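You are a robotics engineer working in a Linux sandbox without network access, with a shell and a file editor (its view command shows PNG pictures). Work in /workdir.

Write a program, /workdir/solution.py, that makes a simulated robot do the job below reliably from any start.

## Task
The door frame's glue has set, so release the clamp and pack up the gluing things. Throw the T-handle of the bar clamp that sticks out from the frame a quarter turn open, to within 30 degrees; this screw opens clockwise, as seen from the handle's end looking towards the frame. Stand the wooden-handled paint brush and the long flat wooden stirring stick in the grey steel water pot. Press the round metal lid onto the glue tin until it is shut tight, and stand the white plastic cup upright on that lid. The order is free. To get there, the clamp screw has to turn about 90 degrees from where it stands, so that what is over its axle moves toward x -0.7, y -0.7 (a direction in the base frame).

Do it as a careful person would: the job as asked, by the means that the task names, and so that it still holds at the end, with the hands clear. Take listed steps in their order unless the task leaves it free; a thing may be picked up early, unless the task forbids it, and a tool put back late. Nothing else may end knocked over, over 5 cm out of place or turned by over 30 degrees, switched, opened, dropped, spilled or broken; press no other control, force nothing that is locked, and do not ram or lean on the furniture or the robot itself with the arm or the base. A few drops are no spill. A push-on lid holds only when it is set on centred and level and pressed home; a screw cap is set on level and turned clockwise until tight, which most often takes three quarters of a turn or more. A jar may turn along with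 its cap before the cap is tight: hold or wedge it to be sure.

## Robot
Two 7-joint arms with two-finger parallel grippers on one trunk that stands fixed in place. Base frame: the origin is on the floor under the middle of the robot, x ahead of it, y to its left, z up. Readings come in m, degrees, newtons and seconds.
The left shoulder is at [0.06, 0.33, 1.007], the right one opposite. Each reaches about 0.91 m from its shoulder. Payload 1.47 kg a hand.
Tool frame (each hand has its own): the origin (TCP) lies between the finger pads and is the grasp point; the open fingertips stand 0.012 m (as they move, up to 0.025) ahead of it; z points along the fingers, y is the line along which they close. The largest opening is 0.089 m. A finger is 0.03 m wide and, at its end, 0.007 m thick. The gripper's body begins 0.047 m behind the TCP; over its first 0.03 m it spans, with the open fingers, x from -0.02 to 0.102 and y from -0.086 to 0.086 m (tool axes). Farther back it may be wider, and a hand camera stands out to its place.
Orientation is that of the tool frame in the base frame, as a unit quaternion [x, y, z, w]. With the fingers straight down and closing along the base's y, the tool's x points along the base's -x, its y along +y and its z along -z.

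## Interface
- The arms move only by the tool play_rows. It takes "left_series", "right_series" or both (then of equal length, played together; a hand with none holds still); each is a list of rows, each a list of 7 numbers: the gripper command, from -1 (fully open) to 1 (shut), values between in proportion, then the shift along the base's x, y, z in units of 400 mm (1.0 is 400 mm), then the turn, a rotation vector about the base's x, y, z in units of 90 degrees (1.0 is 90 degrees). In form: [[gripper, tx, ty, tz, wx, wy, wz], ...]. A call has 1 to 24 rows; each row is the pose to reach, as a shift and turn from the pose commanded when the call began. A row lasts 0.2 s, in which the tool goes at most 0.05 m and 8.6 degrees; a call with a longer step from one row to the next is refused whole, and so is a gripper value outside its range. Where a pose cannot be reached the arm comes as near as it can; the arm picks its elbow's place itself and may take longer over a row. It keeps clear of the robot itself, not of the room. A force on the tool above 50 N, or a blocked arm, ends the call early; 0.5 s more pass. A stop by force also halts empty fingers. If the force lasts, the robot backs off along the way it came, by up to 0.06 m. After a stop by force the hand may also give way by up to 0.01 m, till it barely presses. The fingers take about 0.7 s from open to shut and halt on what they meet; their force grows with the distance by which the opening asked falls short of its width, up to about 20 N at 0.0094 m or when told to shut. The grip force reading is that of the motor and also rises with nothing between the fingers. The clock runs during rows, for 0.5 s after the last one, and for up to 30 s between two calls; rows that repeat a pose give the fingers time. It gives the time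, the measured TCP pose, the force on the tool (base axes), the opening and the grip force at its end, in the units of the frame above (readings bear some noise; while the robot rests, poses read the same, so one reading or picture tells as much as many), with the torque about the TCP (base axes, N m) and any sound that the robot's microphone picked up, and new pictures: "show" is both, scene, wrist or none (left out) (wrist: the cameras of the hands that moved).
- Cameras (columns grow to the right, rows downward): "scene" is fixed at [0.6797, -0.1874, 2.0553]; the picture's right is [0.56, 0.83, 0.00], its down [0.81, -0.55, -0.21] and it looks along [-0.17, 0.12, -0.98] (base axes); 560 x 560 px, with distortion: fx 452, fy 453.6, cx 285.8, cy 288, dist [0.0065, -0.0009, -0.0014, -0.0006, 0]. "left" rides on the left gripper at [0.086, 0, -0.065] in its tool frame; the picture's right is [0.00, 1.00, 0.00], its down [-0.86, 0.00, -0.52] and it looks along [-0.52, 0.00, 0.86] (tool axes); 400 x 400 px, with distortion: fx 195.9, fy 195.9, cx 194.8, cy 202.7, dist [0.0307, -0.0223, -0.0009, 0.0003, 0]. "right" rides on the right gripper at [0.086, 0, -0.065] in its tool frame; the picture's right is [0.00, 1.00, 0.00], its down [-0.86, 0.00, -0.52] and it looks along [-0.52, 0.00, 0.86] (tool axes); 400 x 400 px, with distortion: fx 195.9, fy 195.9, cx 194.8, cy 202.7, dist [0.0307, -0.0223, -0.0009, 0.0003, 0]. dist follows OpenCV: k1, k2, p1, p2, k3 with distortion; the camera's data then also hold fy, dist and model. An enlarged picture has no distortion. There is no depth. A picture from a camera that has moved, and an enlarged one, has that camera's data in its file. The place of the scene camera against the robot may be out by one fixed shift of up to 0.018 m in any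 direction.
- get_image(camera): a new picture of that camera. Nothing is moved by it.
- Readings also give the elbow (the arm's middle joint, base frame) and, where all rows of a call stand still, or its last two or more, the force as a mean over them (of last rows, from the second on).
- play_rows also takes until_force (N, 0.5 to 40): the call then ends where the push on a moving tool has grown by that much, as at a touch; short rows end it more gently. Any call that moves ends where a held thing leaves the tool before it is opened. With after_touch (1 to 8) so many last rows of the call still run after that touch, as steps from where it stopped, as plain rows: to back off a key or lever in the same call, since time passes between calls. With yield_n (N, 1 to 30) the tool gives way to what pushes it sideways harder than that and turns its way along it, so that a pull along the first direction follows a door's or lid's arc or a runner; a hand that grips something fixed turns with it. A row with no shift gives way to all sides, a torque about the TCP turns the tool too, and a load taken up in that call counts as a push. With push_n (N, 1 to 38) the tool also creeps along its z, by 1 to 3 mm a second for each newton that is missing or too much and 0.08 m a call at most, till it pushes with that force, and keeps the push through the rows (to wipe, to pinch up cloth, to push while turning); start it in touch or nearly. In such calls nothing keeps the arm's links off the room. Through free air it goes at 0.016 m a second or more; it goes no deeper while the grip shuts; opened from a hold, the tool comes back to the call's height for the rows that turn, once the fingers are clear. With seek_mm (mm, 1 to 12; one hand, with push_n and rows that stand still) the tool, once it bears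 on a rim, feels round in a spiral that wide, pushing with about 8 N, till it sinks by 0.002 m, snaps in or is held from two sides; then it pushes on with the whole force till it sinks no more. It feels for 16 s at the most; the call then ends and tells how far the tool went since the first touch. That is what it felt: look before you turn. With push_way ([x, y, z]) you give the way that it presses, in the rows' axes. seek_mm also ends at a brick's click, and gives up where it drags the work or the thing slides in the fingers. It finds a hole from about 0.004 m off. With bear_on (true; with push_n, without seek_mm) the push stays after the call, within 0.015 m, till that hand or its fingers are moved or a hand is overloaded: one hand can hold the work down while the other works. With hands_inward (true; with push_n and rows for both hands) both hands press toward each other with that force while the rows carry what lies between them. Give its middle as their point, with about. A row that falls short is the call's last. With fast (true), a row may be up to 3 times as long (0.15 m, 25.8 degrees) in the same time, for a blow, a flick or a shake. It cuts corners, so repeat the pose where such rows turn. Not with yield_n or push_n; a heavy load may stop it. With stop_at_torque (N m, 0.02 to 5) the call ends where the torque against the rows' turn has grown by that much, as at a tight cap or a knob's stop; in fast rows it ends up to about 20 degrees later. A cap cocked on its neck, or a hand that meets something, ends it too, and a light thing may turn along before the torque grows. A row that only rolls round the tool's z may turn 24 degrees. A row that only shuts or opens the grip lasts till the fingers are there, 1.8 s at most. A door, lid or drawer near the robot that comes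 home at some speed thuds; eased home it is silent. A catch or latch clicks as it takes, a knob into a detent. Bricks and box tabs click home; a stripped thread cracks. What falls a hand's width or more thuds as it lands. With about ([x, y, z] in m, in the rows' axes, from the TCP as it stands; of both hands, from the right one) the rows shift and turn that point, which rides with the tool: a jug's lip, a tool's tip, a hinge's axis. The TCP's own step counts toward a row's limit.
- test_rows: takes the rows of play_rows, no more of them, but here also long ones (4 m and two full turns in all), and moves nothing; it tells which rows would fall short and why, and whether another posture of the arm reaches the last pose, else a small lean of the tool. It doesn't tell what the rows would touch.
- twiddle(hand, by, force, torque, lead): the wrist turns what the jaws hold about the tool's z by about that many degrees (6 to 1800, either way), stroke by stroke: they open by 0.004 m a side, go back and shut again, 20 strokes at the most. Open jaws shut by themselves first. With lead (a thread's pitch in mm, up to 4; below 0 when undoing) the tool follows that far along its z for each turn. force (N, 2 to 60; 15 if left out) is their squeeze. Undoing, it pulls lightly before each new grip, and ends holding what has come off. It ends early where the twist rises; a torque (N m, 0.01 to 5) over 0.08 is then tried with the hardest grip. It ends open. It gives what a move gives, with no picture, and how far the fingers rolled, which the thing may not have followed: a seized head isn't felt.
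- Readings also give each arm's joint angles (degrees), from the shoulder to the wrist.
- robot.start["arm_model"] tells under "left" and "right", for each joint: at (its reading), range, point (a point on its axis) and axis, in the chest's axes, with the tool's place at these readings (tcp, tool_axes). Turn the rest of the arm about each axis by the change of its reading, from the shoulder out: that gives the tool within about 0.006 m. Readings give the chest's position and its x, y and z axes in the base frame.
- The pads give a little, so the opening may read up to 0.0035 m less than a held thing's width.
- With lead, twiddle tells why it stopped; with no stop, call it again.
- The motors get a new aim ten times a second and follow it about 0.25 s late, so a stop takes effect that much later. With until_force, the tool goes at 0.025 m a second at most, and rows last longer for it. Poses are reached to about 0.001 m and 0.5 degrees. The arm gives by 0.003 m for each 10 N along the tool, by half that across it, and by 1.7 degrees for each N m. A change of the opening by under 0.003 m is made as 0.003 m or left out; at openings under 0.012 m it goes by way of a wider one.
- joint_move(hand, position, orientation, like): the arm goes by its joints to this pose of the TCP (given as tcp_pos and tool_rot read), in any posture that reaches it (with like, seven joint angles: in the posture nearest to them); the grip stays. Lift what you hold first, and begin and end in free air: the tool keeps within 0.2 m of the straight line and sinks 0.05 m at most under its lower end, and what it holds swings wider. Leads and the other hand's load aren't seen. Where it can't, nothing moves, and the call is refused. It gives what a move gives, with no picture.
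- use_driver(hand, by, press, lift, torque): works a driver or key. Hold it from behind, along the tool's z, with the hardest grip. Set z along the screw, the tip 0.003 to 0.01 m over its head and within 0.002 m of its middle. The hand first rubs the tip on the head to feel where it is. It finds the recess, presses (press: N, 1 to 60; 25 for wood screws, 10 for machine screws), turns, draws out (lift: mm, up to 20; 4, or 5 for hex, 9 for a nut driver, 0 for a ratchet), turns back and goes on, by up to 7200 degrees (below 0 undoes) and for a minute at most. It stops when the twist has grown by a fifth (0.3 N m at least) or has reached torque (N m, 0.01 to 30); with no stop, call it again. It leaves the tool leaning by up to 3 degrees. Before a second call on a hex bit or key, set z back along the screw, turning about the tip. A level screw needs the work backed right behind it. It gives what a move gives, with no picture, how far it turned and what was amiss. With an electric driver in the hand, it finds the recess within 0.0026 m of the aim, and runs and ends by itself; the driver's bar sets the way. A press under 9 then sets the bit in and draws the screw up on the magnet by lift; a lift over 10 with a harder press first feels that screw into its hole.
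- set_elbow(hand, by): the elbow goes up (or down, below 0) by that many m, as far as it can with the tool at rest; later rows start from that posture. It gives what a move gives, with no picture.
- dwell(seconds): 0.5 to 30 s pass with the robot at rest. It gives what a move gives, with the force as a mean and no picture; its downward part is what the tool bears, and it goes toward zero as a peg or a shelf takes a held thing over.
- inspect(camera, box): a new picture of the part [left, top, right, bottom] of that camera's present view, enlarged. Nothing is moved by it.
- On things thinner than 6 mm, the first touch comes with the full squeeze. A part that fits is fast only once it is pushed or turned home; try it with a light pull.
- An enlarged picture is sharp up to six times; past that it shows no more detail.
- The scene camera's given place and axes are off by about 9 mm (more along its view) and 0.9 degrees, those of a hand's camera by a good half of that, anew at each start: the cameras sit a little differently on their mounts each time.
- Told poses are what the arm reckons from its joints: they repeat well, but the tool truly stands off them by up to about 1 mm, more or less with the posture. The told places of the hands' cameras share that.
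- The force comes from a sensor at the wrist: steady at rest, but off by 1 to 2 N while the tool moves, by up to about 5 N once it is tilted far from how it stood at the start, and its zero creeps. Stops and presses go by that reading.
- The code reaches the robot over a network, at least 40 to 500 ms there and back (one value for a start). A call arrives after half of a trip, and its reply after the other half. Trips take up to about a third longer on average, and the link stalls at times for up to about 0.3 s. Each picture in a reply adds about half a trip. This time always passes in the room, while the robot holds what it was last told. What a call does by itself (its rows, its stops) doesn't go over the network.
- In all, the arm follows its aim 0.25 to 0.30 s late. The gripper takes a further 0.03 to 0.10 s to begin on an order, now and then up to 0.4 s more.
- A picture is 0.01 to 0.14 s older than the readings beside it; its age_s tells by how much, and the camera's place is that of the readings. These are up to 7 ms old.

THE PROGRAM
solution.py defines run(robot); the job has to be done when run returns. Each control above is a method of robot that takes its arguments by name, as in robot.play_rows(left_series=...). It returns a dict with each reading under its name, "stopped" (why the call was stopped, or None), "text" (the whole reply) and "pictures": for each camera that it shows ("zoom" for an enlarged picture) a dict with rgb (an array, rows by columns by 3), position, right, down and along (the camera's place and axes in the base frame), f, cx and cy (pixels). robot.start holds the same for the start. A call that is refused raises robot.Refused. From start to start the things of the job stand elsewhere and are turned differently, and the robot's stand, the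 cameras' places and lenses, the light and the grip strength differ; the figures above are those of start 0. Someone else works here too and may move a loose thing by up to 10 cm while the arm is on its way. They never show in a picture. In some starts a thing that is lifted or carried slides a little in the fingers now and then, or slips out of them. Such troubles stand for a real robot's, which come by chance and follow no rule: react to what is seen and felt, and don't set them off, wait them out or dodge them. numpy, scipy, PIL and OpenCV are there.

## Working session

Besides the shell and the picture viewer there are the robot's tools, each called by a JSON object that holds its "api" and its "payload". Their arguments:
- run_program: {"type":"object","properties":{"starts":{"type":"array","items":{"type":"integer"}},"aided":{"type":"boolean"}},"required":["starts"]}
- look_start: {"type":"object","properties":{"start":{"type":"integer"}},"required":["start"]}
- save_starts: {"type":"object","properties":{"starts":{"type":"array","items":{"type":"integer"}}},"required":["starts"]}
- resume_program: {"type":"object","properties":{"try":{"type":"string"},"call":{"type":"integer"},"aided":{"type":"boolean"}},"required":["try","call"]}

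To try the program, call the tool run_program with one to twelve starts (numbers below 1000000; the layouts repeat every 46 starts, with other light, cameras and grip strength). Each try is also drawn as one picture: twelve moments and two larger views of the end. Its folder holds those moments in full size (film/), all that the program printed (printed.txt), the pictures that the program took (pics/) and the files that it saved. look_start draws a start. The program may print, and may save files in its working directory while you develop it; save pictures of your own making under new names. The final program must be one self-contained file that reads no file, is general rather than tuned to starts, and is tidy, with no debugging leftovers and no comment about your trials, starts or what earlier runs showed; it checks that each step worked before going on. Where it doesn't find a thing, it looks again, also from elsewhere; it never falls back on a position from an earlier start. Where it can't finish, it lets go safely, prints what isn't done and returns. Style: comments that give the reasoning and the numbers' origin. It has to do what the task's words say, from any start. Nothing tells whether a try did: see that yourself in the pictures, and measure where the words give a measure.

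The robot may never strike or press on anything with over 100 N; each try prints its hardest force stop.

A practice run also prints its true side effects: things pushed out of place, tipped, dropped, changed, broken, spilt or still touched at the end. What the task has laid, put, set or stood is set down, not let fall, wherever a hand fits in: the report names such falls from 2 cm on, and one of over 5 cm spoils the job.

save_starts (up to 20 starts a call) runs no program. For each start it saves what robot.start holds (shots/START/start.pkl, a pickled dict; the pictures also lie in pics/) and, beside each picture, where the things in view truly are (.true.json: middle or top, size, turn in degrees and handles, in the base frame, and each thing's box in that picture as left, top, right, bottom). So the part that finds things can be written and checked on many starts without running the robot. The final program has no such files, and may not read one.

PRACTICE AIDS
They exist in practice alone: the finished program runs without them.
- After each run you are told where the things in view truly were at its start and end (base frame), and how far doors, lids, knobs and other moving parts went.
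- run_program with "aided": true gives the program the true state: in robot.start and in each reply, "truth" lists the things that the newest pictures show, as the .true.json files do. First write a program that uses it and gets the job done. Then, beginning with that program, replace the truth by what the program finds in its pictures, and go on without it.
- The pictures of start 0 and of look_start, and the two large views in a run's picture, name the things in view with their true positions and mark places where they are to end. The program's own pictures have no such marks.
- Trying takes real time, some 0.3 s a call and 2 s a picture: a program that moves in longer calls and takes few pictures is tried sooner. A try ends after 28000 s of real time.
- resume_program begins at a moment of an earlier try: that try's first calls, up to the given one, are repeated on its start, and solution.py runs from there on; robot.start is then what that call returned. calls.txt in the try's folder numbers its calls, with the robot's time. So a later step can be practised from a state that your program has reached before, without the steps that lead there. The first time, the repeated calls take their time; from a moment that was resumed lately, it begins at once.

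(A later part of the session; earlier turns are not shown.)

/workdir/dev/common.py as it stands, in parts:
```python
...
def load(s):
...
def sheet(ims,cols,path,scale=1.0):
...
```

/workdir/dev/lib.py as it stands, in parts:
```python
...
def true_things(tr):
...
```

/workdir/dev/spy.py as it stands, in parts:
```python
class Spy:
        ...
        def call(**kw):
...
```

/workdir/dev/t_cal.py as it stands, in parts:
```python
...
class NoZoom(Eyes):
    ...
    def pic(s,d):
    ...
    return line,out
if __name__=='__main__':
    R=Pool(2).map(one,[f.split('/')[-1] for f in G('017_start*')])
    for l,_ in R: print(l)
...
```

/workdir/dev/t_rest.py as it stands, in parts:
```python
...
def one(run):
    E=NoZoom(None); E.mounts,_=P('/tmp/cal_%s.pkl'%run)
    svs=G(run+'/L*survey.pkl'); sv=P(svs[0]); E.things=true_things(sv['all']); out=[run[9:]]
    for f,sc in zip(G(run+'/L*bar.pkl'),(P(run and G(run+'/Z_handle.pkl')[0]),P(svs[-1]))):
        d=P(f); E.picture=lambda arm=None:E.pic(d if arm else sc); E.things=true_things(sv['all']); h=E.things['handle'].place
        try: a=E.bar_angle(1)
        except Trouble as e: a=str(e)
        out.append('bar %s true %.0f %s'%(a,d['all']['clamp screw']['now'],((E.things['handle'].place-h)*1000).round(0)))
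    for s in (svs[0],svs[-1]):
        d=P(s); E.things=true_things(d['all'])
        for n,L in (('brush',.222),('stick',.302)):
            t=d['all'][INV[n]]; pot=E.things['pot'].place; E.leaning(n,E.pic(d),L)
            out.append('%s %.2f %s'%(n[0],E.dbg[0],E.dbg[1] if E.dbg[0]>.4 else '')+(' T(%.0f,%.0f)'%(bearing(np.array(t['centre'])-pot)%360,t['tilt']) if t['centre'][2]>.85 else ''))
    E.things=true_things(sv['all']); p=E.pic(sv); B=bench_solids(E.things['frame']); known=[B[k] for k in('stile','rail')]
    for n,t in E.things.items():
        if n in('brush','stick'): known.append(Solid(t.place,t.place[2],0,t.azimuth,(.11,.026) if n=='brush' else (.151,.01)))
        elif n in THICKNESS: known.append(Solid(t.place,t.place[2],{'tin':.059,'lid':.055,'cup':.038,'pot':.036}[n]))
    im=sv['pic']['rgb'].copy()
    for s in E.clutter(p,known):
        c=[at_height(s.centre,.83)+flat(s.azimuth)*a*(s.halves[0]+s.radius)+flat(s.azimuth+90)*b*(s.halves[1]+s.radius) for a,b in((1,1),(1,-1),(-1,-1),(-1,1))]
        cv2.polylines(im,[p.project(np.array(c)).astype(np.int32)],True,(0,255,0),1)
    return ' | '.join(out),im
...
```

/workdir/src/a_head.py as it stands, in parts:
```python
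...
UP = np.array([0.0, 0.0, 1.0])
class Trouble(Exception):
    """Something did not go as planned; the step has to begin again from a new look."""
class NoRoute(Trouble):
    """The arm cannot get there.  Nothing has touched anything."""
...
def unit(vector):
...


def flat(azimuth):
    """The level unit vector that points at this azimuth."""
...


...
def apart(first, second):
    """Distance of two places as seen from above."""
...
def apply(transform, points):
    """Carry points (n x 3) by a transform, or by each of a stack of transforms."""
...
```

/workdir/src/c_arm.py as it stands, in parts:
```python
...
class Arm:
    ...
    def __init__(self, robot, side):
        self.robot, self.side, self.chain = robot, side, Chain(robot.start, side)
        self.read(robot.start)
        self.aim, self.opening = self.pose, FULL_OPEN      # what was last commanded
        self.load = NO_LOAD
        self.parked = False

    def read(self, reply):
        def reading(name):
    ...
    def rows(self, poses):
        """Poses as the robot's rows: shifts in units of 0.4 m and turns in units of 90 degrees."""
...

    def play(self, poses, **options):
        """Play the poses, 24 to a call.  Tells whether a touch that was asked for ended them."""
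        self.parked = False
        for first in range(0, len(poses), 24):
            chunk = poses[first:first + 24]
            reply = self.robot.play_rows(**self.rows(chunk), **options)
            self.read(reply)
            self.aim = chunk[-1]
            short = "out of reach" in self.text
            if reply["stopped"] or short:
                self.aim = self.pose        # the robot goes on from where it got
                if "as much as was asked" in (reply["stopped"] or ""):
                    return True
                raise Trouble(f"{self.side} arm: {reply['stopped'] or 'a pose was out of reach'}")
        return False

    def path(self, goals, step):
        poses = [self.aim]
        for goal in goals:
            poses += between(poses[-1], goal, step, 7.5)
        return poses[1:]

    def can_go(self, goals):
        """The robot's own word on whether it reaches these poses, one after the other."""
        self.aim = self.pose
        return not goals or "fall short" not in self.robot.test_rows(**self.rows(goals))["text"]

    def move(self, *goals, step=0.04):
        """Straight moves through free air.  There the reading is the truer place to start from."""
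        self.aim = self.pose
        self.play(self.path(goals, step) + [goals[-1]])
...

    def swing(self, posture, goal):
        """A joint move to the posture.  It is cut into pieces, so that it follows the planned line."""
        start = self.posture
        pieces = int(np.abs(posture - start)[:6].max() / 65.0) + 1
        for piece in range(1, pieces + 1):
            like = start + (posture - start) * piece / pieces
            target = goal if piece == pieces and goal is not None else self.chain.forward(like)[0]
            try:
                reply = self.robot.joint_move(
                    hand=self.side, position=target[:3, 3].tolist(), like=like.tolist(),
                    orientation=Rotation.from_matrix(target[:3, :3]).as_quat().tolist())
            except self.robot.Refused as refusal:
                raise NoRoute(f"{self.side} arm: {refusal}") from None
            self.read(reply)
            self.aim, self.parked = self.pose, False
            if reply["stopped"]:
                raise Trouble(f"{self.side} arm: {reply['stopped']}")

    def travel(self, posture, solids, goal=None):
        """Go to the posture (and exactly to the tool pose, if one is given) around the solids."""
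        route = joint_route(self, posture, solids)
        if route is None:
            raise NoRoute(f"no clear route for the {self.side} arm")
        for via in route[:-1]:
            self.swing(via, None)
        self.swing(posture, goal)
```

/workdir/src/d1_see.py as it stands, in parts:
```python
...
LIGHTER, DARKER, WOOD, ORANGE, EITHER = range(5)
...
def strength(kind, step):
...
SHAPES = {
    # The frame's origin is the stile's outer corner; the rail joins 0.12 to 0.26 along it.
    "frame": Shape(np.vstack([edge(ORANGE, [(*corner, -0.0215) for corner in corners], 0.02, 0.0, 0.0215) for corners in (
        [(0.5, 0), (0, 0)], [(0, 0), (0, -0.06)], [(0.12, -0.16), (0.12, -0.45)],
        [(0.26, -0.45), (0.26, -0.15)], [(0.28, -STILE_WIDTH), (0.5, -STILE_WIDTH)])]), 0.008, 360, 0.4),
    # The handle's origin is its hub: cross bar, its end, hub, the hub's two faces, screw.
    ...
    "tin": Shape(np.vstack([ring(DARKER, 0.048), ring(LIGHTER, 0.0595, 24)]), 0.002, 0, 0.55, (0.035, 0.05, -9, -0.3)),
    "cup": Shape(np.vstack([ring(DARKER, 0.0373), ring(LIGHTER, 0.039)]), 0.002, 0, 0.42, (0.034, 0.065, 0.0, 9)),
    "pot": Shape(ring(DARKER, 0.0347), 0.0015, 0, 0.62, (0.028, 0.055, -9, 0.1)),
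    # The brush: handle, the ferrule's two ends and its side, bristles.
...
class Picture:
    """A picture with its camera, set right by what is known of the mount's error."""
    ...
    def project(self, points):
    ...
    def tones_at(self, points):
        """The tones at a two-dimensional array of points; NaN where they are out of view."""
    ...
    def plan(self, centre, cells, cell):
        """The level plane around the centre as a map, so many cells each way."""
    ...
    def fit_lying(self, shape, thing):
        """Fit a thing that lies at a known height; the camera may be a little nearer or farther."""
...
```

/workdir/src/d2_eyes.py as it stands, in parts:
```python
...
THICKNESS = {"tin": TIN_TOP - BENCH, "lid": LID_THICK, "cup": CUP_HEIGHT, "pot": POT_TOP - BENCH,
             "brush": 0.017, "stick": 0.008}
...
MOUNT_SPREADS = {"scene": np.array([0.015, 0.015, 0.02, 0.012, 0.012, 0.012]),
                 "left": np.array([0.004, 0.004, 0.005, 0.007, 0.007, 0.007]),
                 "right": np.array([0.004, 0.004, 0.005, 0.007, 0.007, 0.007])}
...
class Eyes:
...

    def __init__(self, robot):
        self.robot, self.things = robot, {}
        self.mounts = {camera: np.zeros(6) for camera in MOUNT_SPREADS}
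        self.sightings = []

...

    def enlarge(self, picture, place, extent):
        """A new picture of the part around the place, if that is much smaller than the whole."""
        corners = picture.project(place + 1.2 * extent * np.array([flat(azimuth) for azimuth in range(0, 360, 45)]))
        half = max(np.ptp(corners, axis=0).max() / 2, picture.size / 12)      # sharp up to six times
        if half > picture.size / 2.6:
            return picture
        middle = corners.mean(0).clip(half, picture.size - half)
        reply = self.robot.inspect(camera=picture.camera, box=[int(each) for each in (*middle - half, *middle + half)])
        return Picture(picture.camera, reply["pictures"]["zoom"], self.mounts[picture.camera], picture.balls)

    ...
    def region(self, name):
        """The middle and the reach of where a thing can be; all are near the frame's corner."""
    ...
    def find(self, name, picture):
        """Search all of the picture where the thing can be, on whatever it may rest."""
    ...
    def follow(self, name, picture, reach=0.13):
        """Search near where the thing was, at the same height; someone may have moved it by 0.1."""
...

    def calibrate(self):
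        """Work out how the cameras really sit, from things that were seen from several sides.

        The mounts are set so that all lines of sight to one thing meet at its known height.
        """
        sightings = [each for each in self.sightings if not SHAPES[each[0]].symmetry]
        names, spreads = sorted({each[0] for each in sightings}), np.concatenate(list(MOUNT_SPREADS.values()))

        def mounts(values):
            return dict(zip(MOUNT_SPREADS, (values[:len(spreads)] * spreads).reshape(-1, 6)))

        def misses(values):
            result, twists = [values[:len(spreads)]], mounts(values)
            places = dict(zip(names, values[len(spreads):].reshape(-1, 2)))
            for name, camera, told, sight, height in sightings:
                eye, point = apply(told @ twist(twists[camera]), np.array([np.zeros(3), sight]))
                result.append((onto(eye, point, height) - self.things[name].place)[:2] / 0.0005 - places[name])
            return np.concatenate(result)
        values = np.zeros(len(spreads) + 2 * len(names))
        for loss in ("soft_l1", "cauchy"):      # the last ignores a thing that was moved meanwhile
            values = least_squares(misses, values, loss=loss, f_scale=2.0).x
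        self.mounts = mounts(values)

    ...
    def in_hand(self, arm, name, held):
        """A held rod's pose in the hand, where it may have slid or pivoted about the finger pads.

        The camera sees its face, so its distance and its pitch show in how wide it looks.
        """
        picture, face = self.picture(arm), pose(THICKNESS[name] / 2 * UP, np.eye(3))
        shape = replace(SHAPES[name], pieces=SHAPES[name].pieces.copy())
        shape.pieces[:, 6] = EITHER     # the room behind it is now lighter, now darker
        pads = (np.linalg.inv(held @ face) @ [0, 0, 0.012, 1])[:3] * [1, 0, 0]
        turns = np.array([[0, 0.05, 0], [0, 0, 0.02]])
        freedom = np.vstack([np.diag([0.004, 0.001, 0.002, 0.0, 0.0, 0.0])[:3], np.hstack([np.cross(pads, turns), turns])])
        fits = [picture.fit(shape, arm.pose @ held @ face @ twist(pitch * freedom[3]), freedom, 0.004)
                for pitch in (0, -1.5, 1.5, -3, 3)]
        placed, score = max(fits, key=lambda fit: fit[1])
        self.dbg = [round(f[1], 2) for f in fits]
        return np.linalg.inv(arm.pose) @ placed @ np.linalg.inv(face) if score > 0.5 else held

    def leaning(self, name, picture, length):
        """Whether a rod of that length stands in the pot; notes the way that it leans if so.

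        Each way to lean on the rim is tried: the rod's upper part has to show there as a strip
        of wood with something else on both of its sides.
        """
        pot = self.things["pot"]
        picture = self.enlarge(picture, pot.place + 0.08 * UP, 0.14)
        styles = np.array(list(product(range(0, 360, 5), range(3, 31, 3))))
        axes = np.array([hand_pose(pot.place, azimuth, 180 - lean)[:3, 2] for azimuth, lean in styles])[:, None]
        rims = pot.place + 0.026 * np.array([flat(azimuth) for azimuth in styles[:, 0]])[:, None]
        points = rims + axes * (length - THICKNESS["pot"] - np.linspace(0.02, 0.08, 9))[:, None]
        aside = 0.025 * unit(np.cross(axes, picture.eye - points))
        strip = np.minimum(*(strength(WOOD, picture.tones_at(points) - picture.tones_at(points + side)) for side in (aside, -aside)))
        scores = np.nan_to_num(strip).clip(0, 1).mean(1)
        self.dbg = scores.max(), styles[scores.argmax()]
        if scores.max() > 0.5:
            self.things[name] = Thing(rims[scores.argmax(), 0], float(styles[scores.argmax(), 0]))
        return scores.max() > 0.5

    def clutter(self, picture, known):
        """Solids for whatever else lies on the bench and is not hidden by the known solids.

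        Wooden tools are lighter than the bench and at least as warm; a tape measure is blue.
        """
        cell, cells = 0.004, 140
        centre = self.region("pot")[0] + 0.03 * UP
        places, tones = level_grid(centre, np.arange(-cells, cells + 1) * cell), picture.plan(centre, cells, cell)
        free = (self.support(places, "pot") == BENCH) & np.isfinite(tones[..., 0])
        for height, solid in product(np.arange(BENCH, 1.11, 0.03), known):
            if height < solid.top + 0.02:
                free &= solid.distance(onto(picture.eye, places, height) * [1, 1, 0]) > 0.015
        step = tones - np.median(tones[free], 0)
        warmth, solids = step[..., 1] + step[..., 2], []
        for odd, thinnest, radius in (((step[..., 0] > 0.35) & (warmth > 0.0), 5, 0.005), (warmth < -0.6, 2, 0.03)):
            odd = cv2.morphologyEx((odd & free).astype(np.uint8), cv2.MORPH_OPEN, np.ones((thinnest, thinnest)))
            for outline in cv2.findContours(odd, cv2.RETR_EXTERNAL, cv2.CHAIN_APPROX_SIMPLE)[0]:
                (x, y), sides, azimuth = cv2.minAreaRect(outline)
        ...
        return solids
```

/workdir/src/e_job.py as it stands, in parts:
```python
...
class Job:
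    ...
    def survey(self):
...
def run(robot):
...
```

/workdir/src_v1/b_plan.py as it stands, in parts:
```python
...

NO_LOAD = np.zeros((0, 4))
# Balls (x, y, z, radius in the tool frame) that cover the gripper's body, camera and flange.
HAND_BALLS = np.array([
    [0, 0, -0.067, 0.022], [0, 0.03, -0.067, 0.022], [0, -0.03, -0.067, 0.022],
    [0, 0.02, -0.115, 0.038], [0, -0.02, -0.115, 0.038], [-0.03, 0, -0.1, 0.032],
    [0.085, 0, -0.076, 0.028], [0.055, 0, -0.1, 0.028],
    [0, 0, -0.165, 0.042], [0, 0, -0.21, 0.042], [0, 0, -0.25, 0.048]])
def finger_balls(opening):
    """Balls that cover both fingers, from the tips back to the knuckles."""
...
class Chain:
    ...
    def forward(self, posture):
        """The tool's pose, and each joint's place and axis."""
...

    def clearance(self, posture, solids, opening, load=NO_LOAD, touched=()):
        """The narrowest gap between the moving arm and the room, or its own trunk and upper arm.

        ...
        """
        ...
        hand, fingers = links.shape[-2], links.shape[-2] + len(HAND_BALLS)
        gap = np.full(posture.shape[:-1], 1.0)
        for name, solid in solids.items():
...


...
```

```bash
cd /workdir && cp -r src src_v2 && python3 - <<'EOF'
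import re
p='src/b_plan.py'; s=open(p).read()
old=s[s.index('    def clearance(self'):s.index('        gap = np.full(posture.shape[:-1], 1.0)')]
new='''    def balls(self, posture, opening, load=NO_LOAD):
        """Centres and radii of balls that cover elbow, forearm and wrist (7), hand, fingers and load."""
        tool, places, axes = self.forward(posture)
        elbow, wrist, roll = places[..., 3:4, :], places[..., 5:6, :], axes[..., 4:5, :]
        forearm = unit(roll * np.sum(roll * (elbow - wrist), -1, keepdims=True))
        balls = np.vstack([HAND_BALLS, finger_balls(opening), load])
        centres = [elbow, wrist + forearm * np.array([[0.08], [0.16], [0.24], [0.31]]),
                   wrist + axes[..., 5:6, :] * np.array([[0.04], [-0.04]]), apply(tool, balls[:, :3])]
        return np.concatenate(centres, -2), np.concatenate([LINK_RADII, balls[:, 3]])

    def clearance(self, posture, solids, opening, load=NO_LOAD, touched=()):
        """The narrowest gap between the moving arm and the room, or its own trunk and upper arm.

        Fingers and load may meet the solids that are named as touched.
        """
        centres, radii = self.balls(posture, opening, load)
        elbow, hand, fingers = centres[..., :1, :], len(LINK_RADII), len(LINK_RADII) + len(HAND_BALLS)
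'''
s=s.replace(old,new).replace('''NO_LOAD = np.zeros((0, 4))
''','''NO_LOAD = np.zeros((0, 4))
LINK_RADII = [0.07, 0.06, 0.06, 0.06, 0.06, 0.05, 0.05]
''').replace("forearm and wrist (7), hand","forearm, wrist, hand")
open(p,'w').write(s)

p='src/c_arm.py'; s=open(p).read()
s=s.replace('''        self.load = NO_LOAD
        self.parked = False
''','''        self.load = NO_LOAD
        self.taken = None       # while it carries something: the way to put that back
        self.parked = False
''')
old=s[s.index('    def play(self'):s.index('    def path(self')]
new='''    def play(self, poses, retries=3, **options):
        """Play the poses, 24 to a call.  Tells whether a touch that was asked for ended them."""
        self.parked = False
        for first in range(0, len(poses), 24):
            chunk = poses[first:first + 24]
            try:
                reply = self.robot.play_rows(**self.rows(chunk), **options)
            except self.robot.Refused as refusal:
                raise Trouble(f"{self.side} arm: {refusal}") from None
            self.read(reply)
            stopped = reply["stopped"] or ("a pose was out of reach" if "out of reach" in self.text else "")
            self.aim = self.pose if stopped else chunk[-1]      # the robot goes on from where it got
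            if "as much as was asked" in stopped:
                return True
            if "left the tool" in stopped and not self.taken and retries:
                # Fingertips that rest on a thing can pass for a grip; nothing has been lost.
                nearest = first + np.argmin([np.abs(each - self.pose).sum() for each in chunk])
                return self.play(self.path([poses[nearest]], 0.02) + poses[nearest + 1:], retries - 1, **options)
            if stopped:
                raise Trouble(f"{self.side} arm: {stopped}")
        return False

'''
s=s.replace(old,new)
old=s[s.index('    def swing(self'):s.index('    def travel(self')]
new='''    def swing(self, posture, goal):
        """A joint move to the posture.  It is cut into pieces, so that it follows the planned line."""
        pieces = int(np.abs(posture - self.posture)[:6].max() / 65.0) + 1
        for like in np.linspace(self.posture, posture, pieces + 1)[1:]:
            line = list(self.chain.forward(np.linspace(self.posture, like, 13)[1:])[0])
            if goal is not None and np.allclose(like, posture):
                line[-1] = goal
            try:
                reply = self.robot.joint_move(
                    hand=self.side, position=line[-1][:3, 3].tolist(), like=like.tolist(),
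                    orientation=Rotation.from_matrix(line[-1][:3, :3]).as_quat().tolist())
            except self.robot.Refused as refusal:
                # The joint move has limits of its own; the tool can still be led along the same line.
                if not self.can_go(line):
                    raise NoRoute(f"{self.side} arm: {refusal}") from None
                self.move(*line)
                continue
            self.read(reply)
            self.aim, self.parked = self.pose, False
            if reply["stopped"]:
                raise Trouble(f"{self.side} arm: {reply['stopped']}")

'''
s=s.replace(old,new)
s=s.replace('''        return not goals or "fall short" not in self.robot.test_rows(**self.rows(goals))["text"]
''','''        try:
            return not goals or "fall short" not in self.robot.test_rows(**self.rows(goals))["text"]
        except self.robot.Refused:
            return False
''')
open(p,'w').write(s)

p='src/d2_eyes.py'; s=open(p).read()
old=s[s.index('    def __init__(self, robot):'):s.index('    def enlarge(self')]
new='''    def __init__(self, robot, arms):
        self.robot, self.arms, self.things = robot, arms, {}
        self.mounts = {camera: np.zeros(6) for camera in MOUNT_SPREADS}
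        self.sightings = []

    def picture(self, arm=None):
        camera = arm.side if arm else "scene"
        if arm:
            balls = np.vstack([finger_balls(arm.width), HAND_BALLS[:6]])
            balls = np.column_stack([apply(arm.pose, balls[:, :3]), balls[:, 3]])
        else:
            balls = np.vstack([np.column_stack(each.chain.balls(each.posture, each.width)) for each in self.arms])
        return Picture(camera, self.robot.get_image(camera=camera)["pictures"][camera], self.mounts[camera], balls)

'''
s=s.replace(old,new)
s=s.replace('''    def calibrate(self):''','''    def moved(self, name):
        """Whether the scene camera sees that a thing has been moved.  If not, the closer look stands."""
        last = self.things[name]
        if self.follow(name, self.picture()) and apart(self.things[name].place, last.place) > 0.008:
            return True
        self.things[name] = last
        return False

    def calibrate(self):''')
s=s.replace('''        self.dbg = [round(f[1], 2) for f in fits]
        return np.linalg.inv(arm.pose) @ placed @ np.linalg.inv(face) if score > 0.5 else held
''','''        seen = np.linalg.inv(arm.pose) @ placed @ np.linalg.inv(face)
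        # The fit's own error puts the rod's foot up to 7 mm off, so less than that is no slip.
        foot = np.array([[shape.extent, 0.0, 0.0]])
        return seen if score > 0.5 and np.linalg.norm(apply(seen, foot) - apply(held, foot)) > 0.007 else held
''')
old=s[s.index('    def leaning(self'):s.index('    def clutter(self')]
new='''    def stands(self, name, before, after):
        """Whether a rod stands in the pot, from scene pictures taken before and after it was put there.

        Each way to lean on the rim is tried: where the rod's upper part would show, the picture
        has to have changed, and to be the colour of wood when set against the bench.
        """
        pot, length = self.things["pot"], 2 * SHAPES[name].extent
        styles = np.array(list(product(range(0, 360, 4), range(3, 31, 3))))
        outward = np.array([flat(azimuth) for azimuth in styles[:, 0]])[:, None]
        lean = np.radians(styles[:, 1])[:, None, None]
        runs = (length - THICKNESS["pot"] - np.linspace(0.02, 0.08, 9))[:, None]
        points = pot.place + 0.026 * outward + runs * (np.sin(lean) * outward + np.cos(lean) * UP)
        bench = np.nanmedian(after.plan(self.region("pot")[0], 20, 0.01), (0, 1))
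        tones = after.tones_at(points)
        signs = np.minimum(strength(WOOD, tones - bench), strength(EITHER, tones - before.tones_at(points)))
        self.dbg = np.nan_to_num(signs).clip(0, 1).mean(1).max()
        return np.nan_to_num(signs).clip(0, 1).mean(1).max() > 0.6

'''
s=s.replace(old,new)
open(p,'w').write(s)
p='src/d1_see.py'; s=open(p).read()
s=s.replace("0.002, 0, 0.42, (0.034","0.002, 0, 0.55, (0.034").replace("0.0015, 0, 0.62,","0.0015, 0, 0.7,")
open(p,'w').write(s)
EOF
cat > dev/t_stands.py <<'EOF'
from t_cal import *
class NZ(NoZoom):
    def __init__(s): super().__init__(None,[])
def one(run):
    E=NZ(); E.mounts,_=P('/tmp/cal_%s.pkl'%run) if os.path.exists('/tmp/cal_%s.pkl'%run) else (E.mounts,0)
    svs=G(run+'/L*survey.pkl'); d0=P(svs[0]); out=[run[9:]]
    for s in svs[1:]:
        d=P(s); E.things=true_things(d['all']); T=dict(E.things); o=[]
        for n in ('brush','stick'):
            t=d['all'][INV[n]]; E.stands(n,E.pic(d0),E.pic(d)); f=E.find(n,E.pic(d))
            o.append('%s%s %.2f f%d'%(n[0],'UP' if t['centre'][2]>.85 else '',E.dbg,f))
        E.things=dict(T); f=E.find('pot',E.pic(d)); o.append('pot %d %.2f'%(f,E.pic(d).fit_lying(SHAPES['pot'],T['pot'])[1]))
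        E.things=dict(T); f=E.follow('cup',E.pic(d)); o.append('cup %d %.2f'%(f,E.pic(d).fit_lying(SHAPES['cup'],T['cup'])[1]))
        out.append(' '.join(o))
    return '\n   '.join(out)
if __name__=='__main__':
    for l in Pool(2).map(one,[f.split('/')[-1] for f in G('017_start*')]): print(l)
EOF
cd dev && export OMP_NUM_THREADS=1 OPENBLAS_NUM_THREADS=1 && time python3 t_stands.py
```

```text
13
   b 0.11 f1 s 0.66 f1 pot 1 0.83 cup 1 0.73
   b 0.10 f1 s 0.64 f1 pot 1 0.83 cup 1 0.72
   b 0.10 f1 s 0.69 f1 pot 1 0.86 cup 1 0.73
   bUP 1.00 f0 sUP 1.00 f0 pot 1 0.63 cup 1 0.71
15
   bUP 1.00 f0 sUP 1.00 f0 pot 0 0.54 cup 1 0.55
16
   b 0.15 f1 s 0.13 f1 pot 1 0.81 cup 1 0.75
   b 0.12 f1 s 0.13 f1 pot 1 0.82 cup 1 0.76
   b 0.12 f1 s 0.14 f1 pot 1 0.81 cup 1 0.76
   b 1.00 f1 sUP 1.00 f0 pot 1 0.77 cup 1 0.76
2
   bUP 1.00 f0 s 1.00 f1 pot 1 0.73 cup 1 0.91
   bUP 1.00 f0 s 1.00 f1 pot 1 0.72 cup 1 0.90
   bUP 1.00 f0 s 1.00 f1 pot 1 0.75 cup 1 0.90
   bUP 1.00 f0 s 1.00 f1 pot 1 0.72 cup 1 0.91
22
   bUP 1.00 f0 s 1.00 f1 pot 1 0.74 cup 0 0.54
   bUP 1.00 f0 sUP 1.00 f0 pot 1 0.73 cup 0 0.54
34
   bUP 1.00 f1 sUP 1.00 f0 pot 1 0.85 cup 0 0.00
5
   b 0.34 f1 s 1.00 f1 pot 1 0.96 cup 0 0.00
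   bUP 1.00 f0 s 1.00 f1 pot 1 0.91 cup 0 0.00
   bUP 1.00 f0 s 1.00 f1 pot 1 0.85 cup 0 0.00
   bUP 1.00 f0 sUP 1.00 f0 pot 1 0.80 cup 0 0.00
7
   b 0.11 f1 s 0.15 f1 pot 1 0.79 cup 0 0.55
   b 0.10 f1 s 0.12 f1 pot 1 0.83 cup 1 0.55
   b 0.11 f1 s 0.14 f1 pot 1 0.83 cup 0 0.55
   b 0.12 f1 s 0.12 f1 pot 1 0.80 cup 1 0.55
   b 0.11 f1 s 0.12 f1 pot 1 0.83 cup 0 0.54
   b 0.12 f1 s 0.12 f1 pot 1 0.81 cup 0 0.54
   b 0.11 f1 s 0.13 f1 pot 1 0.79 cup 1 0.56
real	0m29.727s
user	0m46.706s
sys	0m4.400s
```

```bash
cd /workdir/dev && cat > t_cupv.py <<'EOF'
from t_cal import *
ims=[]
for run in ('5','34','22','7','15','2'):
    d=P(G('017_start%s/L*survey.pkl'%run)[-1]); T=true_things(d['all']); p=Picture('scene',d['pic'],P('/tmp/cal_017_start%s.pkl'%run)[0]['scene'])
    for n in ('cup',):
        u,v=p.project(T[n].place).astype(int); im=cv2.resize(d['pic']['rgb'][v-40:v+40,u-40:u+40],(320,320),interpolation=cv2.INTER_CUBIC)
        for r in (.038,.065):
            q=(p.project(T[n].place+r*np.array([flat(a) for a in range(0,360,20)]))-[u-40,v-40]+.5)*4
            for x in q: cv2.circle(im,tuple(int(a) for a in x),1,(0,255,0),-1)
        ims.append(im)
        circle=np.array([flat(a) for a in range(0,360,10)])
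        print(run,np.median(p.tones_at(T[n].place+np.multiply.outer([.01,.02,.03,.034,.037,.042,.05,.065],circle))[...,0],1))
    d=P(G('017_start%s/L*right_cup.pkl'%run)[-1]); ims.append(cv2.resize(d['pic']['rgb'],(320,320),interpolation=cv2.INTER_AREA))
sheet(ims,4,'/workdir/viz/a.png')
EOF
python3 t_cupv.py
```

```text
5 [4.084 4.236 4.548 4.641 5.079 5.106 4.838 4.774]
34 [3.878 4.064 4.409 4.595 5.    4.901 4.704 4.674]
22 [4.354 4.443 4.66  4.874 4.901 4.992 4.881 4.833]
7 [4.299 4.472 4.648 4.757 5.105 5.121 4.767 4.629]
15 [4.361 4.453 4.644 4.808 5.037 4.973 4.967 4.855]
2 [4.074 4.014 4.536 4.729 5.08  4.42  4.647 4.353]
```

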